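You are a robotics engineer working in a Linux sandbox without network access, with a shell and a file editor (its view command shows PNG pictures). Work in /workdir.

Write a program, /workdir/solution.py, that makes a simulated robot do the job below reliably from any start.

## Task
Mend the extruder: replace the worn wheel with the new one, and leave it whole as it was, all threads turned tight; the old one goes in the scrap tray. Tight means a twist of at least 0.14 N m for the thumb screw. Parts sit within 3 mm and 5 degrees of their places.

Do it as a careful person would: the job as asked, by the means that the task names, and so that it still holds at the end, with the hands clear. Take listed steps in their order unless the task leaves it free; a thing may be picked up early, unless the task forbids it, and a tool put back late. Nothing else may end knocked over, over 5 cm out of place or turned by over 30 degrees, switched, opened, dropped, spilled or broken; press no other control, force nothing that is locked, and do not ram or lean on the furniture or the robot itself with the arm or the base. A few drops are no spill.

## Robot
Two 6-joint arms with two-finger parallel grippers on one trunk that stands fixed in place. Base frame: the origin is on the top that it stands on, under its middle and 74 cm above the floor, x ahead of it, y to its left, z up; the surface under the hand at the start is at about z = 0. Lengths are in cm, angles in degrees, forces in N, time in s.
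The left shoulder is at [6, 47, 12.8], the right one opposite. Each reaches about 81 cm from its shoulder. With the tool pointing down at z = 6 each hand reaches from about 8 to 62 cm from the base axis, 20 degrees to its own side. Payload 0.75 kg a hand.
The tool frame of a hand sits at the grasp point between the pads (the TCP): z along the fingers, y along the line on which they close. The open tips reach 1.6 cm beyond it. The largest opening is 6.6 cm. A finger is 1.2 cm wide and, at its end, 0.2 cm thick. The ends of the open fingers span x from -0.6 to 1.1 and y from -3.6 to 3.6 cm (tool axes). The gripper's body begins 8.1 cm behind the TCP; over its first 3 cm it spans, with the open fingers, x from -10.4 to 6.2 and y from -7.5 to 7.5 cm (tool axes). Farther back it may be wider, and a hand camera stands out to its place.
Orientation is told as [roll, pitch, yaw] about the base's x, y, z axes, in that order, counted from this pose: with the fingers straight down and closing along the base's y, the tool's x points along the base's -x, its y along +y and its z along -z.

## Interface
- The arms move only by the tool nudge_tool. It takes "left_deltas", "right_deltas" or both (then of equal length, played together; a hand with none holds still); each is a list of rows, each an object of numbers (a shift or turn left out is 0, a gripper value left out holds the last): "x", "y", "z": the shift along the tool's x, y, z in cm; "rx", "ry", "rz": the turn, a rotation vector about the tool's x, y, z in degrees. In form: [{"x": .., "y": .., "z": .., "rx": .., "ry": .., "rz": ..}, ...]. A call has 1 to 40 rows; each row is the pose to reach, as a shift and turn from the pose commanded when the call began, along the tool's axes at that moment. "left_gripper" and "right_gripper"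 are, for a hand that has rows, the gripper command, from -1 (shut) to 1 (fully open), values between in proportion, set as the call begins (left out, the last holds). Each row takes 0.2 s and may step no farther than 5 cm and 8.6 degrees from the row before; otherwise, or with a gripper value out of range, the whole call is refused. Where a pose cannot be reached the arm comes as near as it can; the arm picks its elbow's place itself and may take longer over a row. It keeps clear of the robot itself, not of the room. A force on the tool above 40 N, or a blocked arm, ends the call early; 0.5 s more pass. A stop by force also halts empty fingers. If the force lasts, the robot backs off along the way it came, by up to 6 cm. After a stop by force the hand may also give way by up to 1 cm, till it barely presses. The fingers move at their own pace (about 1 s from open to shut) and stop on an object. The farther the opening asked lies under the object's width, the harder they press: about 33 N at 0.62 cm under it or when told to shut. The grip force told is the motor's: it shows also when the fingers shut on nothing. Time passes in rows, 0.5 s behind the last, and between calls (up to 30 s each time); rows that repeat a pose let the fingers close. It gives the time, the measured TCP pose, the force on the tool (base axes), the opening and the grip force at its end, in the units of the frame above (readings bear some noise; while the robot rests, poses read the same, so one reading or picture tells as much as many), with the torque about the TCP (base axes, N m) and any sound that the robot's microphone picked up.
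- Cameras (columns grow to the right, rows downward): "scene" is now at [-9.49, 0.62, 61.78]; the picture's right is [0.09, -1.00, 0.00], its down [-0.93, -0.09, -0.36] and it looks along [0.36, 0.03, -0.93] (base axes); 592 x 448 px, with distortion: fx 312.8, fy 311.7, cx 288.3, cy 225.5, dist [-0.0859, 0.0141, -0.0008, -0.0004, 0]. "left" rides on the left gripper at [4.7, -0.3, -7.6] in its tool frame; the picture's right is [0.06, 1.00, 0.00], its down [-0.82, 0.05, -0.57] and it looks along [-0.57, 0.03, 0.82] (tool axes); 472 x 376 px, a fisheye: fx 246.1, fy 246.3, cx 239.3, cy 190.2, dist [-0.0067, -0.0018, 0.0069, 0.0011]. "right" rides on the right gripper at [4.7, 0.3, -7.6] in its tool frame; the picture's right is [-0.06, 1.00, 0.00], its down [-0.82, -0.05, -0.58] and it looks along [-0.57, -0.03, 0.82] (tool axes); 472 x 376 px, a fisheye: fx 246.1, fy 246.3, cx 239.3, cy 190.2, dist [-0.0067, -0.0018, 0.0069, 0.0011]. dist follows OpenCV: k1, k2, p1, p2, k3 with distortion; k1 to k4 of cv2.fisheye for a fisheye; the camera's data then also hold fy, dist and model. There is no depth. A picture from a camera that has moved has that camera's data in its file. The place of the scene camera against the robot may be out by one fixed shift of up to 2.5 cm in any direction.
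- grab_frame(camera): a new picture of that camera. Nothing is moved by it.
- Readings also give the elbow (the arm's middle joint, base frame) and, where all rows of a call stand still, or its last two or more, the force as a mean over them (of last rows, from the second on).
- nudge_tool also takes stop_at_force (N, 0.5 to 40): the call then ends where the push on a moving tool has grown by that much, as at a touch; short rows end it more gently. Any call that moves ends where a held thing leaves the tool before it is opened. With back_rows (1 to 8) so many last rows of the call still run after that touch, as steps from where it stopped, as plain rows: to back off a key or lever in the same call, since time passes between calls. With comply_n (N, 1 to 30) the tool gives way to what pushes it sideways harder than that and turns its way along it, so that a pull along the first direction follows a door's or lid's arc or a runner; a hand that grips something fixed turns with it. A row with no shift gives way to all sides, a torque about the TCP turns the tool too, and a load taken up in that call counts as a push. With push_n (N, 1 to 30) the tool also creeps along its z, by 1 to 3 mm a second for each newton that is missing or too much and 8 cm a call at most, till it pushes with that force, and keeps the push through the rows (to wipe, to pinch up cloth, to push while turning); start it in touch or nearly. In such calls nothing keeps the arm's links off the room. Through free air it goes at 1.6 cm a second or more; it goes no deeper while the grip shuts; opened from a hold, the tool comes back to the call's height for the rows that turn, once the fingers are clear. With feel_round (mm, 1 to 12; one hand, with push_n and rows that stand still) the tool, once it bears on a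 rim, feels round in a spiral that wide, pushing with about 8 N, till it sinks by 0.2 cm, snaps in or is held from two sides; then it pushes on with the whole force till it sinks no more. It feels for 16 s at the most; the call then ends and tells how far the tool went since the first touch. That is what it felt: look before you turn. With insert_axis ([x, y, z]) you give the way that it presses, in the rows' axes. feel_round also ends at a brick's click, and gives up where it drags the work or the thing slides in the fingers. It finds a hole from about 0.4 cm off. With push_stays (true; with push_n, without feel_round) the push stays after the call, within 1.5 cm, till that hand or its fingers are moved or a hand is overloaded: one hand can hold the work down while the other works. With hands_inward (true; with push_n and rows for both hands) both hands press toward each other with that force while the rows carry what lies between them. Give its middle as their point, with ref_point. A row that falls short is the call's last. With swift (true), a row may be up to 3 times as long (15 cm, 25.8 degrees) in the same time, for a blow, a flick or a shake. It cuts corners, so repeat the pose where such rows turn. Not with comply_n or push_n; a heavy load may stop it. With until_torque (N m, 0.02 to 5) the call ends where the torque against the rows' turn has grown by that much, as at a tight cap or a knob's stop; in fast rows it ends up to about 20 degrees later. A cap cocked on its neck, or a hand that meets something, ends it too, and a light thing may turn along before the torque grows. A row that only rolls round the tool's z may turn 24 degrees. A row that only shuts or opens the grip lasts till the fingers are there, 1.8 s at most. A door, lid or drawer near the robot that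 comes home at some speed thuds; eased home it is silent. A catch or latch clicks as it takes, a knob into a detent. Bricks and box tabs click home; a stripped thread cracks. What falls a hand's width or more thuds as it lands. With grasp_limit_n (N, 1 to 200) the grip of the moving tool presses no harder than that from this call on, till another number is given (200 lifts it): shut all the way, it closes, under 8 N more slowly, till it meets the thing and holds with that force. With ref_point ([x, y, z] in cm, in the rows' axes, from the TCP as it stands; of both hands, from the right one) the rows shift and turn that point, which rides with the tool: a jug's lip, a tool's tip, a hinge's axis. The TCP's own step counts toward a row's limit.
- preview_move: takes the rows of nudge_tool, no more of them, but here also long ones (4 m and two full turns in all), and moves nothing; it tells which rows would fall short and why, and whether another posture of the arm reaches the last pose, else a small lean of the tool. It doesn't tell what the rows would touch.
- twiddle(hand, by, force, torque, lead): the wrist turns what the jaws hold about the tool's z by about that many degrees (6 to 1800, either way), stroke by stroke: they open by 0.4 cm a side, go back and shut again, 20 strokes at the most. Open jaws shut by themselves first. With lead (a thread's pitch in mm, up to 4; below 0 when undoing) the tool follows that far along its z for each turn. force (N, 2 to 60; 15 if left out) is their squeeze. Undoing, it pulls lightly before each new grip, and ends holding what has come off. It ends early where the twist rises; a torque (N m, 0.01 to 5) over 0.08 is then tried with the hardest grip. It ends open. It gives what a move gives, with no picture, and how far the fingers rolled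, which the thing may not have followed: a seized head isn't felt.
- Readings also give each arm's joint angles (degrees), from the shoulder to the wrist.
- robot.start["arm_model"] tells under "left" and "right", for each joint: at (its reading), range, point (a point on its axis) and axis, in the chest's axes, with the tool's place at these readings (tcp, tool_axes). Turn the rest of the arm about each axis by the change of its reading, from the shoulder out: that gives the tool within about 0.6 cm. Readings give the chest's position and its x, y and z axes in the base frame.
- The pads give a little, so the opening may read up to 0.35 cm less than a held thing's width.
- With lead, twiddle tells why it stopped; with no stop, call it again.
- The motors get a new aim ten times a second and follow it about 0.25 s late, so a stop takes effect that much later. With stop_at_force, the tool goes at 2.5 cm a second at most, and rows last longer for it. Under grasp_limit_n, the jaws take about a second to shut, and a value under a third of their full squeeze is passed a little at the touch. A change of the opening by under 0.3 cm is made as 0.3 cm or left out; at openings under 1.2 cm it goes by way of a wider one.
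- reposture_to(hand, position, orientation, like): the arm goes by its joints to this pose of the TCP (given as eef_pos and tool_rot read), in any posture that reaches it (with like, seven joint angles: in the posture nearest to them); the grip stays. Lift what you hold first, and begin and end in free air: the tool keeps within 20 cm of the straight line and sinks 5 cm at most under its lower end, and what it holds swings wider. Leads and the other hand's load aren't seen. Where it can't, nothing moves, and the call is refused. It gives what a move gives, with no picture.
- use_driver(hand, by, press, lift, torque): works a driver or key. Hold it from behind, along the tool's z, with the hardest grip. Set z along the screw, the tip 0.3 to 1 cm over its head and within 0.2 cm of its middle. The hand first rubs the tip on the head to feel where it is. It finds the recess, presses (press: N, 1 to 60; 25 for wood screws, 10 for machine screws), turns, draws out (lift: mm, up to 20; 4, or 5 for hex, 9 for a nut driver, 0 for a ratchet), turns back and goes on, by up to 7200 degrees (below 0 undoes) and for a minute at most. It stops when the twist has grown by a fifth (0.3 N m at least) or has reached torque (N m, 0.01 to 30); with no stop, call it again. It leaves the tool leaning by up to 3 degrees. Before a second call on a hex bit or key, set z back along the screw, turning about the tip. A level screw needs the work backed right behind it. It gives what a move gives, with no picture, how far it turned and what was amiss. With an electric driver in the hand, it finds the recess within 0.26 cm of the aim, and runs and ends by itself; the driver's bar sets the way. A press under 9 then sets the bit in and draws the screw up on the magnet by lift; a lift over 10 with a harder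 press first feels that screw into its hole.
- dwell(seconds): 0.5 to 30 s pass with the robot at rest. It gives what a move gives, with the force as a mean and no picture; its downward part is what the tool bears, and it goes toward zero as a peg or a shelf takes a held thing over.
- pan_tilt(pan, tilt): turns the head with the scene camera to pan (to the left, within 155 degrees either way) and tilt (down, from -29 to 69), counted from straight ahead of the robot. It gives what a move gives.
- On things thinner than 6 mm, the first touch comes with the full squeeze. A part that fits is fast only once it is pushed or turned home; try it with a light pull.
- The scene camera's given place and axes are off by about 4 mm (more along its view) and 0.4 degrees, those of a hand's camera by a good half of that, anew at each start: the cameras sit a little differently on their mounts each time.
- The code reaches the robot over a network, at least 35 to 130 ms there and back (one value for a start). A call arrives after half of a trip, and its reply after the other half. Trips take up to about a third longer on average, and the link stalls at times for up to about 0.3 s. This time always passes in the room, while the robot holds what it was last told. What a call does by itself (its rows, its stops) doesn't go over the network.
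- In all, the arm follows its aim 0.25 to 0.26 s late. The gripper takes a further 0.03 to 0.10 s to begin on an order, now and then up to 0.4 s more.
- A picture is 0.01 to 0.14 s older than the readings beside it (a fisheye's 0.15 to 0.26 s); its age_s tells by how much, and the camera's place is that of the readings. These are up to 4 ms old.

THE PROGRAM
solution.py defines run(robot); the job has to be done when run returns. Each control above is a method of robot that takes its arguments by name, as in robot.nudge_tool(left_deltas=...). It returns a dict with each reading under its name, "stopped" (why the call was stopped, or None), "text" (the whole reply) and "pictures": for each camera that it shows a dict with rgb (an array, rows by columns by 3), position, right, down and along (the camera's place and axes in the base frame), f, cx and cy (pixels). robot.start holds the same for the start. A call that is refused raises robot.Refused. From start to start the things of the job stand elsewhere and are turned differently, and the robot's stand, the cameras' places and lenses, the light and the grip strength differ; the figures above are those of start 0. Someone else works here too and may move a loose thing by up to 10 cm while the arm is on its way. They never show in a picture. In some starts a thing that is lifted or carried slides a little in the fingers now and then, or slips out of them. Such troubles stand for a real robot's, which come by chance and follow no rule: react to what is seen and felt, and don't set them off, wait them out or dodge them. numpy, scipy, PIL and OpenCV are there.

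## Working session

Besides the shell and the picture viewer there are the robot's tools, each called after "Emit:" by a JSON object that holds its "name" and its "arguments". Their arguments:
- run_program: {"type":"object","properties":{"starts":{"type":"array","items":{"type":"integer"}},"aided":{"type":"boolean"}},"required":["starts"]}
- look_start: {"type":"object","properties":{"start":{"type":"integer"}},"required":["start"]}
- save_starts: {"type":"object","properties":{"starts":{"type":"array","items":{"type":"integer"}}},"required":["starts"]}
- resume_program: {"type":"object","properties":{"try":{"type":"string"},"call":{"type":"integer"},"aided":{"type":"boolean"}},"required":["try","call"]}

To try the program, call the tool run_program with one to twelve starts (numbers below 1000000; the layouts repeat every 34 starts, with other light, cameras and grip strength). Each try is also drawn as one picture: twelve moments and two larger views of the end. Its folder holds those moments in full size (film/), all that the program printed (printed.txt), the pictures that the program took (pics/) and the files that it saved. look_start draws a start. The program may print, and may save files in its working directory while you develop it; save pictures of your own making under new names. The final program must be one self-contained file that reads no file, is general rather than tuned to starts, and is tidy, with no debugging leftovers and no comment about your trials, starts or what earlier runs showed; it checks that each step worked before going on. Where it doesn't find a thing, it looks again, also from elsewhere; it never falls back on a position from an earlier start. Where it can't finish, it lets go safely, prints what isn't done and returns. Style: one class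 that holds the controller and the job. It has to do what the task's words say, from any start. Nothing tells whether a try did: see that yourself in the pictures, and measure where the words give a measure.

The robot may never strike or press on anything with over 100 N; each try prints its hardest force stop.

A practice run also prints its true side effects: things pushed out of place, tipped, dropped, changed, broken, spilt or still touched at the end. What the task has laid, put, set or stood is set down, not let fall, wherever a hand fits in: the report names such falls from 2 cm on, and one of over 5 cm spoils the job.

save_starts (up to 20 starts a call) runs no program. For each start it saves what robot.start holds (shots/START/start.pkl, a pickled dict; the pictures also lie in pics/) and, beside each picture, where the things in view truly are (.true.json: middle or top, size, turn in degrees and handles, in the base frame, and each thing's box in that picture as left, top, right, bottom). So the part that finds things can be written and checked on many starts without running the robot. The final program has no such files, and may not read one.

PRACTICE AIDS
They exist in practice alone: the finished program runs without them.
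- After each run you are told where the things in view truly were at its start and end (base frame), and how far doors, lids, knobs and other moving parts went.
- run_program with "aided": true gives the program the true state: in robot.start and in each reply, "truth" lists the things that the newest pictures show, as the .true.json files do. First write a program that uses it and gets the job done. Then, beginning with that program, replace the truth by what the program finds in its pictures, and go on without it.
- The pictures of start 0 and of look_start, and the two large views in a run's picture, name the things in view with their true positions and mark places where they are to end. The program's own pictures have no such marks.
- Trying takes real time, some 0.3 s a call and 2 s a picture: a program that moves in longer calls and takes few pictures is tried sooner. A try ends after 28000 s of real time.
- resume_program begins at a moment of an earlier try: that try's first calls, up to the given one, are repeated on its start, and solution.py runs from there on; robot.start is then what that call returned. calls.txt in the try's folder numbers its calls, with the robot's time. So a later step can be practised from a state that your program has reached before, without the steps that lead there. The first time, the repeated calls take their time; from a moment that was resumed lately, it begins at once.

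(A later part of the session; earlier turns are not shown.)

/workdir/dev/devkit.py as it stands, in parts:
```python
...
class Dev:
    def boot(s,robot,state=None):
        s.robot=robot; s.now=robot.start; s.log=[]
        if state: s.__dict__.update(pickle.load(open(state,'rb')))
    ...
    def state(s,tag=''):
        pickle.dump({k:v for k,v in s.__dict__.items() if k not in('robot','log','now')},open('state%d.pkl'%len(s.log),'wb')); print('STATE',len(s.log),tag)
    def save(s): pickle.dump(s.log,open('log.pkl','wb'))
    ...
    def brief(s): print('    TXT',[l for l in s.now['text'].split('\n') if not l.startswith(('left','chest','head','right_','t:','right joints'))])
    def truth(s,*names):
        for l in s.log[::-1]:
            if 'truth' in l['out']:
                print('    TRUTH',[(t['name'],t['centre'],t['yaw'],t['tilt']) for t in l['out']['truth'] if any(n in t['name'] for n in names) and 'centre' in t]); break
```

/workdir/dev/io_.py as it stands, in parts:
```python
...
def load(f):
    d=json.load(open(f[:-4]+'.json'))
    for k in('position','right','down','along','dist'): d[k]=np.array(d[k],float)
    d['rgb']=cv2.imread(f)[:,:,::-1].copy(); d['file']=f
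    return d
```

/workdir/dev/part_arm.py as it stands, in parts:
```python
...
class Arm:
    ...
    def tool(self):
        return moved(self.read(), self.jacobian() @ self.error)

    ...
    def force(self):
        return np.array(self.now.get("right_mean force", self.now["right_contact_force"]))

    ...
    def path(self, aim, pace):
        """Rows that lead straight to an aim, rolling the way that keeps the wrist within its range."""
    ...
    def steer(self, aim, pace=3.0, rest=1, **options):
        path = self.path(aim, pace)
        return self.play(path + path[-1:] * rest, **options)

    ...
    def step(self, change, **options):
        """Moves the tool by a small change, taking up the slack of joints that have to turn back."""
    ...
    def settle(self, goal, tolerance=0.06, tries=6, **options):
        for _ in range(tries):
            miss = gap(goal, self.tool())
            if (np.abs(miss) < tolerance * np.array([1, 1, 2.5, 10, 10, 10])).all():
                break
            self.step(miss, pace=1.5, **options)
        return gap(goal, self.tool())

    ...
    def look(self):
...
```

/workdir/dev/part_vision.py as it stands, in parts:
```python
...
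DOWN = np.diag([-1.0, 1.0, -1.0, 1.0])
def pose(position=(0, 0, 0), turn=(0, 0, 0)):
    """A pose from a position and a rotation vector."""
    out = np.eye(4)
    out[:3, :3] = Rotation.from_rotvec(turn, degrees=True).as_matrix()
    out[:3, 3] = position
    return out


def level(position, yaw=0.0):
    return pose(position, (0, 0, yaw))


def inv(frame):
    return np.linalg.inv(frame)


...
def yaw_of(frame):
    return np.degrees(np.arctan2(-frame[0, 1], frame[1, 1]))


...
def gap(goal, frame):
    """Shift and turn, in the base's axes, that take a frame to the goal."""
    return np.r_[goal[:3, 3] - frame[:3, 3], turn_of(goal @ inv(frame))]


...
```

```bash
cd /workdir; ls; ls dev runs; cat dev/part_vision.py
```

```text
dev
pics
runs
shots
solution.py
start0
dev:
__pycache__
ba.py
base.py
ctl.py
dbg.py
devkit.py
draw.py
io_.py
kin.py
mont.py
part_arm.py
part_vision.py
plot.py
t1.py
t10.py
t2.py
t3.py
t4.py
t5.py
t6.py
t7.py
t8.py
t9.py
vis.py

runs:
003_start1
004_start1
005_start1
006_start1
007_start1
008_start1
009_start1
010_start1
011_start1
012_start1
013_start1
014_start1
015_start1
016_start1
017_start1
"""Mends the extruder: the worn wheel goes to the scrap tray and the new one onto the shaft.

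Lengths are in cm and angles in degrees. Poses are 4 x 4 matrices. The joint readings are some
degrees off the truth, so the hand's pose is taken from the extruder's outline in its camera.
"""
from types import SimpleNamespace

import cv2
import numpy as np
from scipy.spatial.transform import Rotation

# ---------------------------------------------------------------- poses

DOWN = np.diag([-1.0, 1.0, -1.0, 1.0])


def pose(position=(0, 0, 0), turn=(0, 0, 0)):
    """A pose from a position and a rotation vector."""
    out = np.eye(4)
    out[:3, :3] = Rotation.from_rotvec(turn, degrees=True).as_matrix()
    out[:3, 3] = position
    return out


def level(position, yaw=0.0):
    return pose(position, (0, 0, yaw))


def inv(frame):
    return np.linalg.inv(frame)


def carry(frame, points):
    return np.asarray(points, float) @ frame[:3, :3].T + frame[:3, 3]


def turn_of(frame):
    return Rotation.from_matrix(frame[:3, :3]).as_rotvec(degrees=True)


def yaw_of(frame):
    return np.degrees(np.arctan2(-frame[0, 1], frame[1, 1]))


def wrap(angle, period=360.0):
    return (angle + period / 2) % period - period / 2


def gap(goal, frame):
    """Shift and turn, in the base's axes, that take a frame to the goal."""
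    return np.r_[goal[:3, 3] - frame[:3, 3], turn_of(goal @ inv(frame))]


def moved(frame, change):
    """The frame shifted and turned about its own origin, in the base's axes."""
    out = pose(turn=change[3:]) @ frame
    out[:3, 3] = frame[:3, 3] + change[:3]
    return out


def raised(frame, height):
    return pose((0, 0, height)) @ frame


# ---------------------------------------------------------------- shapes

def prism(x, y, half_x, half_y, radius, foot, top, stuff=None):
    """An upright solid with rounded corners. Its outline is looked for if it has a stuff."""
    return SimpleNamespace(x=x, y=y, half_x=half_x, half_y=half_y, radius=radius,
                           foot=foot, top=top, stuff=stuff, edges=None)


def rod(x, y, radius, foot, top, stuff=None):
    return prism(x, y, radius, radius, radius, foot, top, stuff)


def hole(x, y, radius, height):
    return rod(x, y, radius, height, height, "dark")


def finger_corners(width, reach):
    """The outline of a finger's end in the tool frame: outer back, tip, tip, inner back."""
    front, rear = np.array([0.935, width / 2, 1.57]), np.array([-0.11, width / 2, 1.57])
    return np.array([front + reach * np.array([0.148, 0.63, -1]), front,
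                     rear, rear + reach * np.array([-0.371, 0.107, -1])])


def finger_model(width):
    lines = []
    for mirror in ((1, 1, 1), (1, -1, 1)):
        corners = finger_corners(width, 1.5) * mirror
        for a, b, outward in zip(corners, corners[1:], np.array([(1, 0, 1), (0, -1, 0), (0, -1, 0)]) * mirror):
            points = a + (b - a) * np.linspace(0.15, 0.85, 9)[:, None]
            lines.append((points, np.tile(b - a, (9, 1)), np.tile(outward, (9, 1))))
    return [SimpleNamespace(edges=[np.vstack(c) for c in zip(*lines)], stuff="dark", foot=0, top=0)]


def footprint(solid, step=0.2):
    """Points round a solid's ground plan, and their normals."""
    points, normals = [], []
    inner = np.array([solid.half_x, solid.half_y]) - solid.radius
    for k, (corner, side) in enumerate(zip(((1, 1), (-1, 1), (-1, -1), (1, -1)),
                                           np.array([(0, 1), (-1, 0), (0, -1), (1, 0)]))):
        n = max(4, int(solid.radius * np.pi / 2 / step))
        angle = (k + (np.arange(n) + 0.5) / n) * np.pi / 2
        arc = np.c_[np.cos(angle), np.sin(angle)]
        length = 2 * inner[k % 2]
        n = int(length / step)
        along = (np.arange(n)[:, None] + 0.5) / max(n, 1) * length * (-side[1], side[0])
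        points += [corner * inner + solid.radius * arc, corner * inner + solid.radius * side + along]
        normals += [arc, np.tile(side, (n, 1))]
    return np.vstack(points) + (solid.x, solid.y), np.vstack(normals)


def contour(solid, eye):
    """Points on a solid's outline as seen from the eye, with tangents and outward directions."""
    if solid.edges:
        return solid.edges
    xy, normal = footprint(solid)
    facing = ((eye[:2] - xy) * normal).sum(1) > 0
    normal, up = np.c_[normal, np.zeros(len(xy))], np.array([0, 0, 1.0])
    return (np.c_[xy, np.where(facing, solid.foot, solid.top)], np.cross(up, normal),
            np.where(facing[:, None], normal - up, normal + up))


def plan_distance(solid, x, y):
    """How far points lie outside a solid's ground plan."""
    dx = np.abs(x - solid.x) - solid.half_x + solid.radius
    dy = np.abs(y - solid.y) - solid.half_y + solid.radius
    return np.hypot(np.maximum(dx, 0), np.maximum(dy, 0)) - solid.radius


def hidden(points, eye, solids, margin=0.05):
    """Which points have one of the solids between them and the eye."""
    out = np.zeros(len(points), bool)
    ray = eye - points
    rise = np.where(np.abs(ray[:, 2]) < 1e-6, 1e-6, ray[:, 2])
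    for solid in solids:
        if solid.top > solid.foot:
            a, b = (solid.foot - points[:, 2]) / rise, (solid.top - points[:, 2]) / rise
            near, far = np.maximum(np.minimum(a, b), 0.006), np.minimum(np.maximum(a, b), 1)
            t = near[:, None] + (far - near)[:, None] * np.linspace(0, 1, 9)
            distance = plan_distance(solid, points[:, :1] + ray[:, :1] * t, points[:, 1:2] + ray[:, 1:2] * t)
            out |= (far > near) & (distance.min(1) < margin)
    return out


# ---------------------------------------------------------------- pictures

def ramp(value, low, high):
    return np.clip((value - low) / (high - low), 0, 1)


def develop(picture):
    """A picture's camera pose, its colours balanced on the green top, and a map for each stuff."""
    camera = pose(picture["position"])
    axes = np.c_[picture["right"], picture["down"], picture["along"]]
    camera[:3, :3] = Rotation.from_matrix(axes).as_matrix()
    rgb = np.asarray(picture["rgb"], np.float32)
    r, g, b = cv2.split(cv2.blur(rgb, (5, 5)))
    green = (g > 1.04 * np.maximum(r, b)) & (g < 1.6 * np.minimum(r, b)) & (g > 60)
    if green.sum() > 500:
        rgb = rgb * np.float32([118, 140, 113] / np.array([np.median(c[green]) for c in (r, g, b)]))
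    r, g, b = cv2.split(cv2.GaussianBlur(rgb, (0, 0), 0.6) + 6)
    u, v, light = np.log(r / g), np.log(b / g), np.maximum(np.maximum(r, g), b)
    lit = ramp(light, 35, 50)
    maps = dict(
        green=ramp(-u, 0.05, 0.11) * ramp(-v, 0.06, 0.13) * ramp(v, -0.5, -0.4) * lit,
        yellow=ramp(-v, 0.45, 0.7) * ramp(-u, -0.45, -0.32) * ramp(u, -0.1, 0.0) * lit,
        wood=ramp(u, -0.03, 0.08) * ramp(-u, -0.55, -0.42) * ramp(v, -0.8, -0.55) * ramp(-v, 0.05, 0.15) * lit,
        purple=ramp(v, 0.12, 0.35) * ramp(u, -0.02, 0.1) * ramp(v - u, -0.05, 0.05) * ramp(light, 28, 42),
        red=ramp(u, 0.45, 0.8) * ramp(u - v, 0.3, 0.5) * ramp(v, -0.6, -0.4) * lit,
        brass=ramp(-v, 0.35, 0.6) * ramp(-u - v, -0.1, 0.1) * ramp(light, 25, 40),
        white=ramp(-np.hypot(u, v), -0.22, -0.1) * ramp(light, 110, 160),
        dark=-np.log(r + g + b) / 0.7)
    return SimpleNamespace(lens=picture, camera=camera, rgb=rgb, blind=np.zeros(rgb.shape[:2], np.float32),
                           maps={name: np.float32(image) for name, image in maps.items()})


def project(view, points):
    """Pixels of points that are given in the camera's frame."""
    lens, k = view.lens, view.lens["dist"]
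    x, y, z = np.atleast_2d(points).T
    if lens["model"] == "fisheye":
        r = np.hypot(x, y) + 1e-9
        a = np.arctan2(r, z)
        scale = a * (1 + k[0] * a**2 + k[1] * a**4 + k[2] * a**6 + k[3] * a**8) / r
        x, y = x * scale, y * scale
    else:
        x, y = x / np.maximum(z, 1e-3), y / np.maximum(z, 1e-3)
        s = np.minimum(x * x + y * y, 2.5)
        scale = 1 + k[0] * s + k[1] * s**2 + k[4] * s**3
        x, y = (x * scale + 2 * k[2] * x * y + k[3] * (s + 2 * x * x),
                y * scale + 2 * k[3] * x * y + k[2] * (s + 2 * y * y))
    return np.c_[lens["f"] * x + lens["cx"], lens["fy"] * y + lens["cy"]]


def sample(image, pixels, outside=0):
    pixels = np.asarray(pixels, np.float32)
    return cv2.remap(image, pixels[..., 0], pixels[..., 1], cv2.INTER_LINEAR, borderValue=outside)


def mask_fingers(view, mount, width):
    """Marks the part of a hand camera's picture that the fingers fill."""
    height, breadth = view.blind.shape
    for mirror in ((1, 1, 1), (1, -1, 1)):
        corners = finger_corners(width - 0.1, 5.5) * mirror
        outline = project(view, carry(inv(mount), corners))
        border = 0 if outline[0, 0] < outline[1, 0] else breadth
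        polygon = np.vstack([(border, outline[0, 1] - 4), outline, (outline[3, 0], height), (border, height)])
        cv2.fillPoly(view.blind, [np.int32(polygon.round())], 1)
    view.blind = cv2.dilate(view.blind, np.ones((5, 5)))


def silhouette(view, model, frame, others=()):
    """The visible outline of a model at a pose in the camera's frame."""
    eye = inv(frame)[:3, 3]
    rows = []
    for solid in model:
        if solid.stuff:
            points, tangent, outward = contour(solid, eye)
            keep = ~hidden(points, eye, [other for other in model if other is not solid])
            for other, place in others:
                change = inv(place) @ frame
                keep &= ~hidden(carry(change, points), carry(change, eye), other, 0.12)
            rows.append((points[keep], tangent[keep], outward[keep], np.full(keep.sum(), solid.stuff)))
    points, tangent, outward, stuffs = (np.concatenate(column) for column in zip(*rows))
    pixel = project(view, carry(frame, points))
    along = project(view, carry(frame, points + 0.01 * tangent)) - pixel
    away = project(view, carry(frame, points + 0.01 * outward)) - pixel
    normal = np.c_[along[:, 1], -along[:, 0]] / (np.linalg.norm(along, axis=1)[:, None] + 1e-9)
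    normal *= np.sign((away * normal).sum(1))[:, None]
    keep = (pixel > 4).all(1) & (pixel < np.array(view.blind.shape[::-1]) - 5).all(1)
    keep[keep] = view.blind[tuple(pixel[keep].astype(int).T[::-1])] == 0
    return points[keep], pixel[keep], normal[keep], stuffs[keep]


def find_edges(view, pixel, normal, stuffs, reach):
    """How far along each normal the stuff ends, and whether that edge is clear."""
    steps = np.arange(-reach - 3.5, reach + 3.6, 0.5)
    line = pixel[:, None] + normal[:, None] * steps[:, None]
    inside = np.zeros(line.shape[:2], np.float32)
    for name in set(stuffs):
        inside[stuffs == name] = sample(view.maps[name], line[stuffs == name])
    drop = cv2.filter2D(inside, -1, np.float32([[1] * 5 + [0] * 3 + [-1] * 5]) / 5)
    slope = np.linalg.norm(np.gradient(sample(view.rgb, line), axis=1), axis=2)
    score = drop * (1 + 0.3 * np.minimum(slope / 15, 1)) * (1 - 0.3 * (steps / (reach + 1)) ** 2)
    score[(np.abs(steps) > reach) | (sample(view.blind, line) > 0)] = -1
    best = score.argmax(1)
    offset, fine = steps[best], np.arange(-3, 3.1, 0.5)
    for _ in range(2):
        colour = sample(view.rgb, pixel[:, None] + normal[:, None] * (offset[:, None] + fine)[..., None])
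        contrast = colour[:, :3].mean(1) - colour[:, -3:].mean(1)
        weight = np.maximum(-np.einsum("nkc,nc->nk", np.diff(colour, axis=1), contrast), 0) ** 2
        offset = offset + (weight * (fine[1:] - 0.25)).sum(1) / (weight.sum(1) + 1e-9)
    clear = (drop[np.arange(len(best)), best] > 0.45) & (score.max(1) > 0)
    return offset, clear & (np.linalg.norm(contrast, axis=1) > 14)


def best_shift(view, pixel, normal, stuffs, reach):
    """The shift in the picture that lays an outline best on its stuffs."""
    grid = np.mgrid[-reach:reach + 1:2, -reach:reach + 1:2].reshape(2, -1).T
    total = np.zeros(len(grid))
    for name in set(stuffs):
        image = cv2.GaussianBlur(view.maps[name], (0, 0), 1.5)
        at, out = grid[:, None] + pixel[stuffs == name], 3 * normal[stuffs == name]
        total += (np.clip(sample(image, at - out) - sample(image, at + out), -1, 1)
                  * (1 - sample(view.blind, at + out, 1))).sum(1)
    return grid[total.argmax()]


def fit(view, model, frame, pivot, spread, search=0, others=()):
    """Lays a model's outline on the picture, moving it about the pivot within a prior spread.

    All poses are in the camera's frame. Gives the pose and the share and number of points that fit.
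    """
    spread = np.maximum(spread, 1e-5)

    def place(x):
        return pivot @ pose(x[:3], x[3:]) @ inv(pivot) @ frame

    x = np.zeros(6)
    for reach in ([search] if search > 8 else []) + [8, 5, 3, 2, 2][0 if search else 1:]:
        points, pixel, normal, stuffs = silhouette(view, model, place(x), others)
        if len(points) < 8:
            return SimpleNamespace(frame=frame, share=0.0, count=0)
        if reach > 8:
            offset, clear = normal @ best_shift(view, pixel, normal, stuffs, reach), True
        else:
            offset, clear = find_edges(view, pixel, normal, stuffs, reach)
        slopes = 1e3 * np.stack([((project(view, carry(place(x + 1e-3 * e), points)) - pixel) * normal).sum(1)
                                 for e in np.eye(6)], 1)
        step = np.zeros(6)
        for scale in (1.0, 0.6, 0.35, 0.25):
            miss = (offset - slopes @ step) / max(scale * reach, 0.5)
            weight = clear / (1 + miss**2) ** 2 / np.clip(reach / 2, 1, 4) ** 2
            step = np.linalg.solve(slopes.T @ (slopes * weight[:, None]) + np.diag(spread**-2),
                                   slopes.T @ (weight * offset) - x / spread**2)
        x = x + step
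    close = clear & (np.abs(offset - slopes @ step) < 1)
    return SimpleNamespace(frame=place(x), share=close.mean(), count=int(close.sum()))
```

```bash
cd /workdir; cat dev/part_arm.py; cat dev/devkit.py; cat solution.py
```

```text
from part_vision import *

# ---------------------------------------------------------------- the things

POST = 4.6
BODY = [prism(0, 0, 4.5, 7.0, 0.05, 0, 0.7, "wood"), prism(0, 0, 2.914, 5.62, 0.6, 4.55, 5.4, "yellow"),
        prism(0, 0, 2.2, 5.2, 0.3, 0.7, 4.55), prism(0, 0, 4.3, 1.35, 0.1, 5.4, 6.6), rod(0, 0, 0.27, 5.4, 9.25),
        rod(0, POST, 0.6, 5.4, 8.7), rod(0, -POST, 0.6, 5.4, 8.7), hole(0, POST, 0.27, 8.7), hole(0, -POST, 0.27, 8.7)]
WHEEL = [rod(0, 0, 0.7, 0.08, 1.52, "brass"), hole(0, 0, 0.3, 1.52)]
GEAR = [rod(0, 0, 2.4, 0, 0.6, "white"), rod(0, 0, 0.9, 0.6, 1.6), hole(0, 0, 0.3, 1.6)]
BRIDGE = [prism(0, 0, 1.2, 5.6, 0.6, 0, 0.8, "purple"), hole(0, 0, 0.32, 0.8),
          rod(0, POST, 1.1, 0.8, 2.6), rod(0, -POST, 1.1, 0.8, 2.6)]

SLACK = np.array([(-0.2, -2.75, -1.0, -0.4, -0.5, -0.4), (0.2, 0.3, 0.4, 0.4, 0.5, 0.4)])
SURE_SLACK = np.array([(9, -2.0, -0.55, 9, -0.2, 9), (-9, -0.25, 0.1, -9, 0.2, -9)])
JOINT_STEP = np.array([0.03, 0.12, 0.06, 0.06, 0.06, 0.15])


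class Arm:
    def __init__(self, robot):
        self.robot = robot
        self.now = robot.start
        self.arm = robot.start["arm_model"]["right"]
        self.shoulder = np.array(self.arm["point"][0][:2])
        self.aim = self.read()
        self.error = np.zeros(6)
        self.mount = None

    def call(self, name, **arguments):
        reply = getattr(self.robot, name)(**arguments)
        if "right_eef_pos" in reply:
            self.now = reply
        return reply

    def read(self, hand="right"):
        frame = pose(self.now[hand + "_eef_pos"])
        frame[:3, :3] = Rotation.from_euler("xyz", self.now[hand + "_tool_rot"], degrees=True).as_matrix()
        return frame @ DOWN

    def bearing(self, frame):
        x, y = frame[:2, 3] - self.shoulder
        return np.degrees(np.arctan2(y, x))

    def tool(self):
        return moved(self.read(), self.jacobian() @ self.error)

    def width(self):
        return self.now["right_gripper_width"]

    def force(self):
        return np.array(self.now.get("right_mean force", self.now["right_contact_force"]))

    def jacobian(self):
        frame, lines = np.eye(4), []
        for at, angle, point, axis in zip(self.arm["at"], self.now["right_joint angles"],
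                                          np.array(self.arm["point"]), np.array(self.arm["axis"])):
            if axis.any():
                lines.append((carry(frame, point), frame[:3, :3] @ axis))
                frame = frame @ pose(point, axis * (angle - at)) @ pose(-point)
        tcp = carry(frame, self.arm["tcp"])
        return np.array([np.r_[np.radians(np.cross(axis, tcp - point)), axis] for point, axis in lines]).T

    def path(self, aim, pace):
        """Rows that lead straight to an aim, rolling the way that keeps the wrist within its range."""
        change = inv(self.aim) @ aim
        wrist = self.now["right_joint angles"][-1] + self.bearing(aim) - self.bearing(self.aim)
        roll = wrap(wrist + yaw_of(change)) - wrist
        lean = turn_of(change @ level(0, -roll))
        n = int(max(np.linalg.norm(change[:3, 3]) / pace, np.hypot(np.linalg.norm(lean), roll) / 8)) + 1
        return [pose(change[:3, 3] * s, lean * s) @ level(0, roll * s) for s in np.arange(1, n + 1) / n]

    @staticmethod
    def rows(path):
        return [dict(zip(("x", "y", "z", "rx", "ry", "rz"), np.r_[p[:3, 3], turn_of(p)].tolist())) for p in path]

    def play(self, path, opening=None, **options):
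        if opening is not None:
            options["right_gripper"] = float(np.clip(opening / 3.3 - 1, -1, 1))
        while path:
            head, path = path[:40], path[40:]
            reply = self.call("nudge_tool", right_deltas=self.rows(head), **options)
            self.aim = self.aim @ head[-1]
            path = [inv(head[-1]) @ p for p in path]
        return reply

    def steer(self, aim, pace=3.0, rest=1, **options):
        path = self.path(aim, pace)
        return self.play(path + path[-1:] * rest, **options)

    def go(self, goal, **options):
        return self.steer(moved(goal, np.r_[0, 0, 0.4, 0, 0, 0] - self.jacobian() @ self.error), **options)

    def shift(self, vector, **options):
        return self.steer(pose(vector) @ self.aim, **options)

    def step(self, change, **options):
        """Moves the tool by a small change, taking up the slack of joints that have to turn back."""
        jacobian = self.jacobian()
        wanted = np.linalg.solve(jacobian, change)
        slack = np.clip(np.linalg.solve(jacobian, gap(self.aim, self.read())), *SLACK)
        self.aim = moved(self.read(), jacobian @ slack)
        taken = np.where(wanted > 0, np.maximum(SURE_SLACK[1] - slack, 0), np.minimum(SURE_SLACK[0] - slack, 0))
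        taken[np.abs(wanted) < JOINT_STEP] = 0
        return self.steer(moved(self.aim, change + jacobian @ taken), **options)

    def settle(self, goal, tolerance=0.06, tries=6, **options):
        for _ in range(tries):
            miss = gap(goal, self.tool())
            if (np.abs(miss) < tolerance * np.array([1, 1, 2.5, 10, 10, 10])).all():
                break
            self.step(miss, pace=1.5, **options)
        return gap(goal, self.tool())

    def grip(self, opening):
        return self.play([np.eye(4)], opening)

    def look(self):
        view = develop(self.call("grab_frame", camera="right")["pictures"]["right"])
        if self.mount is None:
            given = inv(inv(self.read()) @ view.camera)
            found = fit(view, finger_model(self.width()), given, given, (0.4, 0.4, 0.4, 0, 0, 0), search=16)
            self.mount = inv(found.frame)
        mask_fingers(view, self.mount, self.width())
        view.camera = self.tool() @ self.mount
        return view

    def orient(self, view, model, others=(), search=12):
        """Takes the hand's true pose from the extruder's outline."""
        others = [(shape, inv(view.camera) @ place) for shape, place in others]
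        found = fit(view, model, inv(view.camera) @ self.extruder, inv(self.mount), (1, 1, 1, 3, 3, 3), search, others)
        if found.share > 0.45 and found.count > 60:
            view.camera = self.extruder @ inv(found.frame)
            self.error = np.linalg.solve(self.jacobian(), gap(view.camera @ inv(self.mount), self.read()))
        return found
import pickle,sys,numpy as np
from part_vision import *
np.set_printoptions(precision=2,suppress=True,linewidth=170)
def hand(p,yaw=0): return level(p,yaw)@DOWN
class Dev:
    def boot(s,robot,state=None):
        s.robot=robot; s.now=robot.start; s.log=[]
        if state: s.__dict__.update(pickle.load(open(state,'rb')))
    def call(s,name,**k):
        o=getattr(s.robot,name)(**k)
        if 'right_eef_pos' in o: s.now=o
        s.log.append(dict(name=name,args=k,cmd=s.aim.copy(),error=s.error.copy(),mount=s.mount,out={a:b for a,b in o.items() if a!='pictures'}))
        if name=='grab_frame': s.log[-1]['pic']=dict(o['pictures'][k['camera']])
        return o
    def state(s,tag=''):
        pickle.dump({k:v for k,v in s.__dict__.items() if k not in('robot','log','now')},open('state%d.pkl'%len(s.log),'wb')); print('STATE',len(s.log),tag)
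    def save(s): pickle.dump(s.log,open('log.pkl','wb'))
    def show(s,tag=''):
        o=s.now; T=s.tool()
        print('%3d %-8s t %.1f'%(len(s.log),tag,o['t']),T[:3,3],turn_of(level(0,-yaw_of(T@DOWN))@T@DOWN)[:2],'%.1f'%yaw_of(T@DOWN),'F',s.force(),'T',o['right_torque'],'w',o['right_gripper_width'],o['right_grasp_force'],o['stopped'] or '')
    def brief(s): print('    TXT',[l for l in s.now['text'].split('\n') if not l.startswith(('left','chest','head','right_','t:','right joints'))])
    def truth(s,*names):
        for l in s.log[::-1]:
            if 'truth' in l['out']:
                print('    TRUTH',[(t['name'],t['centre'],t['yaw'],t['tilt']) for t in l['out']['truth'] if any(n in t['name'] for n in names) and 'centre' in t]); break
import sys,time; sys.path.insert(0,'/workdir/dev')
from part_arm import *
from devkit import *
class X(Dev,Arm):
    def __init__(s): pass
def run(robot):
  a=X(); a.boot(robot,'/workdir/runs/014_start1/state46.pkl')
  try:
    a.now=pickle.load(open('/workdir/runs/014_start1/log.pkl','rb'))[-2]['out']
    held=a.held@pose((-.0,0,0)); held[:3,3]+=(.04,0,-.1)
    part=lambda:(a.tool()@held)[:3,3]-(12,-6,9.2)
    for off in ((0,0),(0,0),(.1,0),(0,.1),(-.1,0),(0,-.1),(.2,0),(0,.2),(-.2,0),(0,-.2),(.15,.15),(-.15,-.15)):
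        at=lambda z:level((12+off[0],-6+off[1],9.2+z),96)@inv(held)
        a.settle(at(.9),tolerance=.1,tries=3); print('OFF',off,part())
        stalls=0
        for k in range(7):
            z=part()[2]; a.step(gap(at(z-.35),a.tool()),rest=1); print('     ',part(),a.force())
            if part()[2]<-.45: break
            stalls+=z-part()[2]<.12 and z<.25
            if stalls==2: break
        if part()[2]>-.45:
            a.truth('x')
            t=np.arange(1,25); r=.35*t/24
            a.play([inv(a.aim)@pose((r_*np.cos(t_*.8),r_*np.sin(t_*.8),0))@a.aim for r_,t_ in zip(r,t)]+[np.eye(4)]); print('   spiral',part(),a.force())
            z=part()[2]; a.step(np.array([0,0,-.35,0,0,0])); print('     ',part(),a.force())
        print('   IN' if part()[2]<-.4 else '   MISS')
        a.step(np.array([0,0,1.2-part()[2],0,0,0]))
    v=a.look(); a.orient(v,BODY,[(GEAR,a.tool()@held)]); print((a.tool()@held)[:3,3]); a.truth('gear')
    a.state()
  finally: a.save()
```

```bash
cd /workdir; cat dev/dbg.py dev/mont.py; tail -5 runs/017_start1/calls.txt; tail -30 runs/017_start1/printed.txt; ls runs/017_start1; cat shots/1/pics/*scene*.true.json | head -150
```

```text
import cv2,numpy as np,pickle,sys
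sys.path.insert(0,'/workdir/dev')
from part_vision import *
from mont import mont
np.set_printoptions(precision=2,suppress=True,linewidth=170)
def draw(v,items,s=3,gain=1.2):
    im=cv2.resize(np.asarray(v.lens['rgb'])[:,:,::-1],None,fx=s,fy=s,interpolation=cv2.INTER_CUBIC)
    im=(255*(im/255.)**(1/gain)).astype(np.uint8)
    b=cv2.resize(v.blind,None,fx=s,fy=s)>.5; im[b]=im[b]*.8+(40,0,0)
    for it in items:
        model,frame=it[:2]
        pts,pixel,normal,st=silhouette(v,model,frame,it[2] if len(it)>2 else ())
        if len(pts)<2: continue
        offset,good=find_edges(v,pixel,normal,st,2)
        for p,n,o,g in zip(pixel,normal,offset,good):
            q=lambda a:tuple(int(round(t)) for t in (a+.5)*s-.5)
            c=g and abs(o)<1
            cv2.circle(im,q(p),1,(0,255,0) if c else ((0,0,255) if g else (255,0,0)),-1)
            if g and not c: cv2.line(im,q(p),q(p+n*o),(0,0,255),1)
    return im
def readpose(o,h='right'):
    T=pose(o[h+'_eef_pos']); T[:3,:3]=Rotation.from_euler('xyz',o[h+'_tool_rot'],degrees=True).as_matrix(); return T@DOWN
def logviews(run):
    out=[];last=None
    for i,l in enumerate(pickle.load(open('/workdir/runs/%s/log.pkl'%run,'rb'))):
        if 'right_eef_pos' in l['out']: last=l['out']
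        if 'pic' in l and last is not None: out.append((i+1,develop(l['pic']),last,l))
    return out
import cv2,sys,numpy as np,glob,os
def mont(files,cols=3,scale=1.0,crop=None,out='/tmp/m.png',gain=1.0):
    ims=[]
    for f in files:
        im=cv2.imread(f) if isinstance(f,str) else f
        if crop: im=im[crop[1]:crop[3],crop[0]:crop[2]]
        im=cv2.resize(im,None,fx=scale,fy=scale,interpolation=cv2.INTER_CUBIC)
        if gain!=1: im=(255*(im/255.)**(1/gain)).astype(np.uint8)
        if isinstance(f,str): cv2.putText(im,os.path.basename(f)[:-4],(4,14),0,0.5,(255,255,0),1)
        ims.append(im)
    H=max(i.shape[0] for i in ims);W=max(i.shape[1] for i in ims)
    ims=[cv2.copyMakeBorder(i,0,H-i.shape[0],0,W-i.shape[1],0) for i in ims]
    while len(ims)%cols: ims.append(np.zeros_like(ims[0]))
    cv2.imwrite(out,np.vstack([np.hstack(ims[i:i+cols]) for i in range(0,len(ims),cols)]))
if __name__=='__main__':
    import argparse
    p=argparse.ArgumentParser();p.add_argument('f',nargs='+');p.add_argument('-c',type=int,default=3);p.add_argument('-s',type=float,default=1);p.add_argument('-x');p.add_argument('-o',default='/tmp/m.png');p.add_argument('-g',type=float,default=1)
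    a=p.parse_args();mont(a.f,a.c,a.s,[int(v) for v in a.x.split(',')] if a.x else None,a.o,a.g)
404 491.5 s nudge_tool
405 497.1 s nudge_tool
406 498.1 s nudge_tool
407 499.3 s nudge_tool
408 499.4 s grab_frame
    TRUTH [('extruder bridge', [21.4, -14.1, 0.4], -89.0, 0)]
   spiral [-0.22  0.13 -0.03] [ 0.2 -0.8 15.1]
      [-0.22  0.14 -0.01] [-0.6 -5.  26.8]
   MISS
OFF (0, -0.2) [ 0.08 -0.26  0.83]
      [-0.04 -0.34  0.35] [1.4 4.2 0. ]
      [-0.07 -0.33 -0.02] [-0.2 -1.8 14.6]
      [-0.05 -0.2  -0.  ] [-0.9 -4.5 21.6]
      [-0.    0.02 -1.16] [0.1 5.9 4. ]
   IN
OFF (0.15, 0.15) [0.15 0.19 1.02]
      [0.16 0.11 0.5 ] [-0.4 -2.3 -0.6]
      [ 0.15  0.09 -0.02] [-0.4  0.9  7.9]
      [ 0.15  0.11 -0.02] [ 0.6 -1.  15. ]
      [ 0.17  0.31 -0.02] [-1.3 -7.6 11.5]
    TRUTH [('extruder bridge', [21.4, -14.1, 0.4], -89.0, 0)]
   spiral [ 0.24  0.59 -0.02] [-0.3 -1.6 11.4]
      [ 0.24  0.6  -0.03] [-1.  -3.7 17.4]
   MISS
OFF (-0.15, -0.15) [-0.29 -0.24  0.55]
      [-0.26 -0.17 -0.01] [0.  0.  9.2]
      [-0.24  0.02 -0.03] [-0.8 -0.6 17.7]
      [-0.23  0.03 -0.03] [-2.1  1.4 19.8]
    TRUTH [('extruder bridge', [21.4, -14.1, 0.4], -89.0, 0)]
   spiral [-0.2   0.04 -0.03] [-1.  -0.9 14.8]
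      [-0.19  0.06 -0.05] [-2.4 -3.9 26.2]
   MISS
[11.87 -6.12  9.62]
    TRUTH [('reduction gear', [11.9, -6.2, 10.4], -81.0, 0)]
STATE 84 
calls.txt
film
film.png
log.pkl
pics
printed.txt
solution.py
state84.pkl
{"time_s": 0.0, "things": [{"name": "new wheel", "centre": [5.5, -21.0, 0.8], "size": [1.5, 1.4, 1.6], "yaw": 63.0, "tilt": 0, "foot_top_z": [0.0, 1.6], "box": [390, 265, 399, 273]}, {"name": "reduction gear", "centre": [12.0, -6.0, 7.8], "size": [4.8, 4.8, 1.6], "yaw": -90.0, "tilt": 0, "foot_top_z": [7.0, 8.6], "box": [319, 215, 341, 239]}, {"name": "extruder bridge", "centre": [12.0, -6.0, 9.1], "size": [11.2, 2.4, 0.8], "yaw": -90.0, "tilt": 0, "foot_top_z": [8.7, 9.5], "box": [302, 216, 359, 231]}, {"name": "thumb screw", "centre": [12.0, -1.4, 9.6], "size": [2.0, 2.0, 2.6], "yaw": -90.0, "tilt": 0, "foot_top_z": [8.3, 10.9], "box": [303, 214, 313, 225]}, {"name": "thumb screw", "centre": [12.0, -10.6, 9.6], "size": [2.0, 2.0, 2.6], "yaw": -90.0, "tilt": 0, "foot_top_z": [8.3, 10.9], "box": [350, 216, 361, 227]}, {"name": "scrap", "top": [16.5, 5.8, 0.4], "size": [11.4, 8.4], "yaw": 177.0}, {"name": "leaflet", "centre": [42.1, -32.0, 13.3], "size": [42.0, 19.3, 26.5], "yaw": 90.0, "tilt": 0, "foot_top_z": [0.0, 26.5], "box": [342, 57, 595, 174]}, {"name": "screw block", "centre": [18.0, -24.0, 0.9], "size": [9.2, 4.4, 1.8], "yaw": -90.0, "tilt": 0, "foot_top_z": [0.0, 1.8], "box": [382, 205, 426, 227]}, {"name": "leaflet", "centre": [41.5, 16.1, 13.3], "size": [42.0, 19.3, 26.5], "yaw": -84.0, "tilt": 0, "foot_top_z": [0.0, 26.5], "box": [112, 14, 333, 165]}]}
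```

View /workdir/start0/pics/000_scene.png

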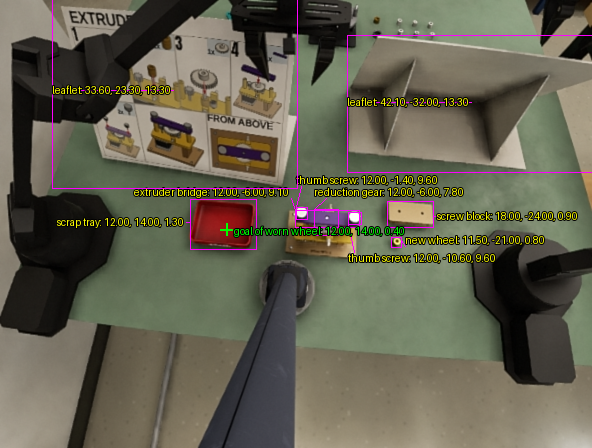

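```bash
cd /workdir; python3 dev/mont.py start0/pics/000_scene.png -c 1 -s 4 -x 55,0,310,200; cat runs/014_start1/solution.py; cat runs/011_start1/solution.py | head -80
```

```text
import sys,time; sys.path.insert(0,'/workdir/dev')
from part_arm import *
from devkit import *
class X(Dev,Arm):
    def __init__(s): pass
def run(robot):
  a=X(); a.boot(robot,'/workdir/runs/013_start1/state31.pkl')
  try:
    a.now=pickle.load(open('/workdir/runs/013_start1/log.pkl','rb'))[-2]['out']
    a.error=np.linalg.solve(a.jacobian(),[.27,.45,-.45,-.8,-3.8,1.2]); print(a.error)
    for k in range(3):
        a.play([np.eye(4)]*10,push_n=8); a.show('push'); a.brief(); a.aim=a.read()
    a.look(); a.truth('new')
    a.grip(2.3); a.show('open')
    def loc(model=BODY,others=()):
        v=a.look(); r=a.orient(v,model,others); print('  orient',len(a.log),'%.2f'%r.share,r.count,a.error,a.jacobian()@a.error)
    loc(); a.truth('new')
    for k in range(3): a.step(np.array([0,0,1.5,0,0,0])); a.show('up'); loc()
    a.go(hand((12,-6,15),90),opening=3.4)
    a.go(hand((10,-28,14),90)); a.go(hand((10,-28,6),90))
    def see(model,W,spread=(1,1,.3,0,0,0),search=20):
        v=a.look(); F=inv(v.camera)@W; r=fit(v,model,F,F,spread,search); W=v.camera@r.frame
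        print('  part',len(a.log),W[:3,3],'%.2f'%r.share,r.count,'in hand',(inv(a.tool())@W)[:3,3],turn_of(inv(a.tool()@DOWN)@W)); return W
    W=see(GEAR,level((9.8,-28,0),90),(1,1,.05,0,0,0))
    G=pose((0,-.0,0))@pose((.3,0,2.45))@DOWN
    print(a.settle(raised(W@G,1.6),tolerance=.1)); a.show('hover'); W=see(GEAR,W,(1,1,.05,0,0,0))
    print(a.settle(W@G)); a.show('down'); W=see(GEAR,W,(1,1,.05,0,0,0))
    a.grip(0); a.show('shut'); W=see(GEAR,W,(.3,.3,.05,0,0,0),8); held=inv(a.tool())@W
    a.shift((0,0,4)); W=see(GEAR,a.tool()@held,(.3,.3,.05,0,0,0),8); held=inv(a.tool())@W; a.truth('gear')
    a.go(hand((10,-28,15),90)); a.go(hand((12,-6,15),90))
    for k in range(2):
        loc(BODY,[(GEAR,a.tool()@held)])
        goal=level((12,-6,9.25+(1.2,.5)[k]),96)@inv(held)
        print(a.settle(goal,tolerance=.04)); a.show('over')
    loc(BODY,[(GEAR,a.tool()@held)]); print((a.tool()@held)[:3,3]); a.truth('gear')
    a.held=held; a.state()
  finally: a.save()
import sys,time; sys.path.insert(0,'/workdir/dev')
from ctl import *
def run(robot):
  a=C(robot); a.resume('/workdir/runs/010_start1/state60.pkl'); a.model=BODY
  try:
    a.dp=np.array([.68,.3,-.3]); a.dR=pose(turn=(0,-3.5,1.2))[:3,:3]
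    T=P([11.75,-6,12],[0,0,90]); a.move(T,right_gripper=-.2); a.locate(); a.servo(T); a.locate()
    T[2,3]=9; a.servo(T); a.locate()
    T[2,3]=7.7; a.servo(T); a.locate(); a.show('down')
    a.grip(0); a.show('shut'); a.pic()
    for k in range(6): a.rel([0,0,1]); a.show('up')
    a.locate(); a.truth('worn wheel')
    a.move(P([12,-6,15],[0,0,90]))
    for tgt,r in (([16.5,4.5,8],[0,0,90]),([12,11,8],[0,0,90]),([12,14,3],[0,0,90]),([12,14,3],[15,0,90]),([12,14,3],[0,-15,90]),([12,14,3],[0,-25,90]),([12,14,3],[0,15,90]),([12,11,3],[0,0,90]),([12,12,3],[0,0,90])):
        d=twist(inv(a.cmd)@P(tgt,r))
        o=robot.preview_move(right_deltas=[dict(zip(('x','y','z','rx','ry','rz'),map(float,d)))]); print(tgt,r,o['text'][:400])
    a.move(P([16.5,6,14],[0,0,90])); a.pic(); a.move(P([16.5,6,4],[0,0,90])); a.show('over tray'); a.pic()
    for k in range(8):
        a.rel([0,0,-.4]); a.show('down'); a.truth('worn wheel')
        if a.last['right_mean force'][2]>4: break
    a.grip(3); a.rel([0,0,5]); a.pic(); a.truth('worn wheel')
    a.move(P([16.5,6,15],[0,0,90]))
    a.move(P([7,-21,15],[0,0,90])); a.pic()
    a.move(P([5.5,-21,6],[0,0,90])); a.pic(); a.truth('new wheel')
    a.state()
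  finally: a.save()
```

View /tmp/m.png

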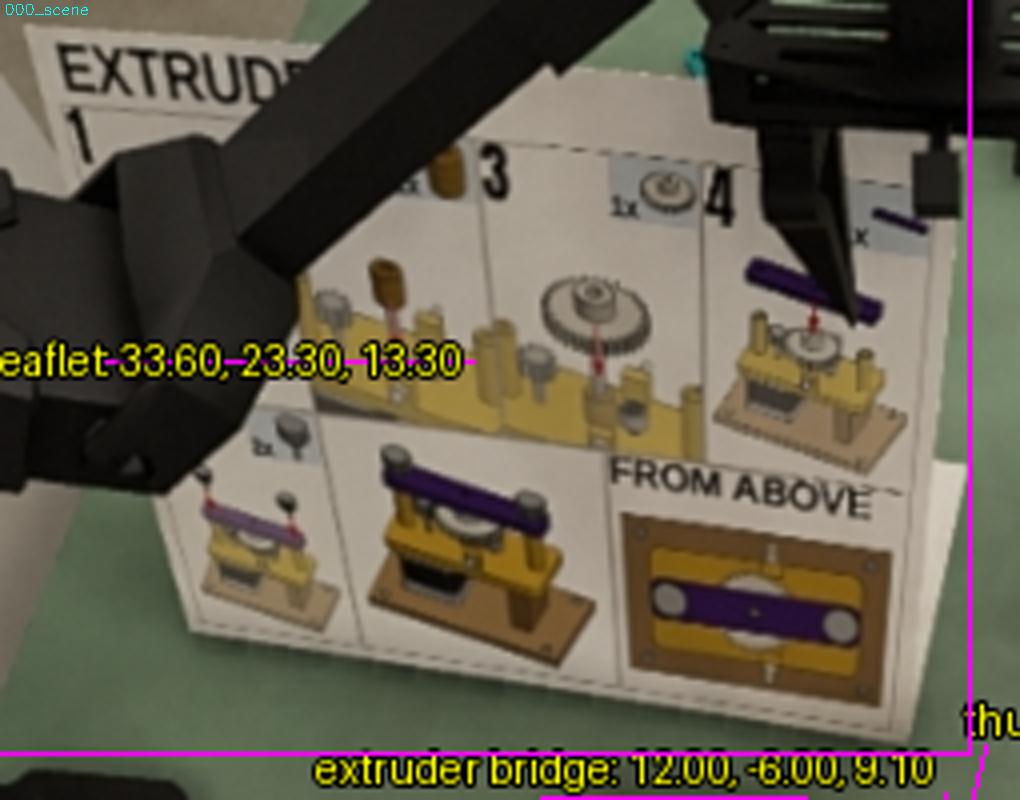

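```bash
cd /workdir; cat > solution.py <<'EOF'
import sys,time; sys.path.insert(0,'/workdir/dev')
from part_arm import *
from devkit import *
class X(Dev,Arm):
    def __init__(s): pass
def run(robot):
  a=X(); a.boot(robot,'/workdir/runs/017_start1/state84.pkl')
  try:
    a.now=pickle.load(open('/workdir/runs/017_start1/log.pkl','rb'))[-2]['out']
    held=a.held@pose((-.0,0,0)); held[:3,3]+=(.04,0,-.1)
    part=lambda:(a.tool()@held)[:3,3]-(12,-6,9.2)
    yaw=96
    at=lambda z,yaw=96:level((12,-6,9.2+z),yaw)@inv(held)
    for t in range(4):
        a.settle(at(.9),tolerance=.07,tries=4); print('TRY',part())
        stalls=0
        for k in range(7):
            z=part()[2]; a.step(gap(at(z-.35),a.tool()),rest=1); print('     ',part(),a.force())
            if part()[2]<-.45: break
            stalls+=z-part()[2]<.12 and z<.25
            if stalls==2: break
        if part()[2]<-.45: break
        a.step(np.array([0,0,1.2-part()[2],0,0,0]))
    else: return
    for k in range(8):
        z=part()[2]; a.step(gap(at(z-.35),a.tool()),rest=1); print('  down   ',part(),a.force(),a.now['right_torque']); a.brief()
        if z-part()[2]<.1 and a.force()[2]>8: break
    a.look(); a.truth('gear'); a.state('stall')
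    for d in (7,-7,-7,7):
        c=(a.aim@held)[:3,3]
        a.steer(pose(c)@level(0,d)@pose(-c)@a.aim,rest=1); print('  wiggle',d,part(),a.force(),a.now['right_torque'],yaw_of(a.tool()@DOWN)); a.brief()
        a.look(); a.truth('gear')
    a.state()
  finally: a.save()
EOF
```

```text
(no output)
```

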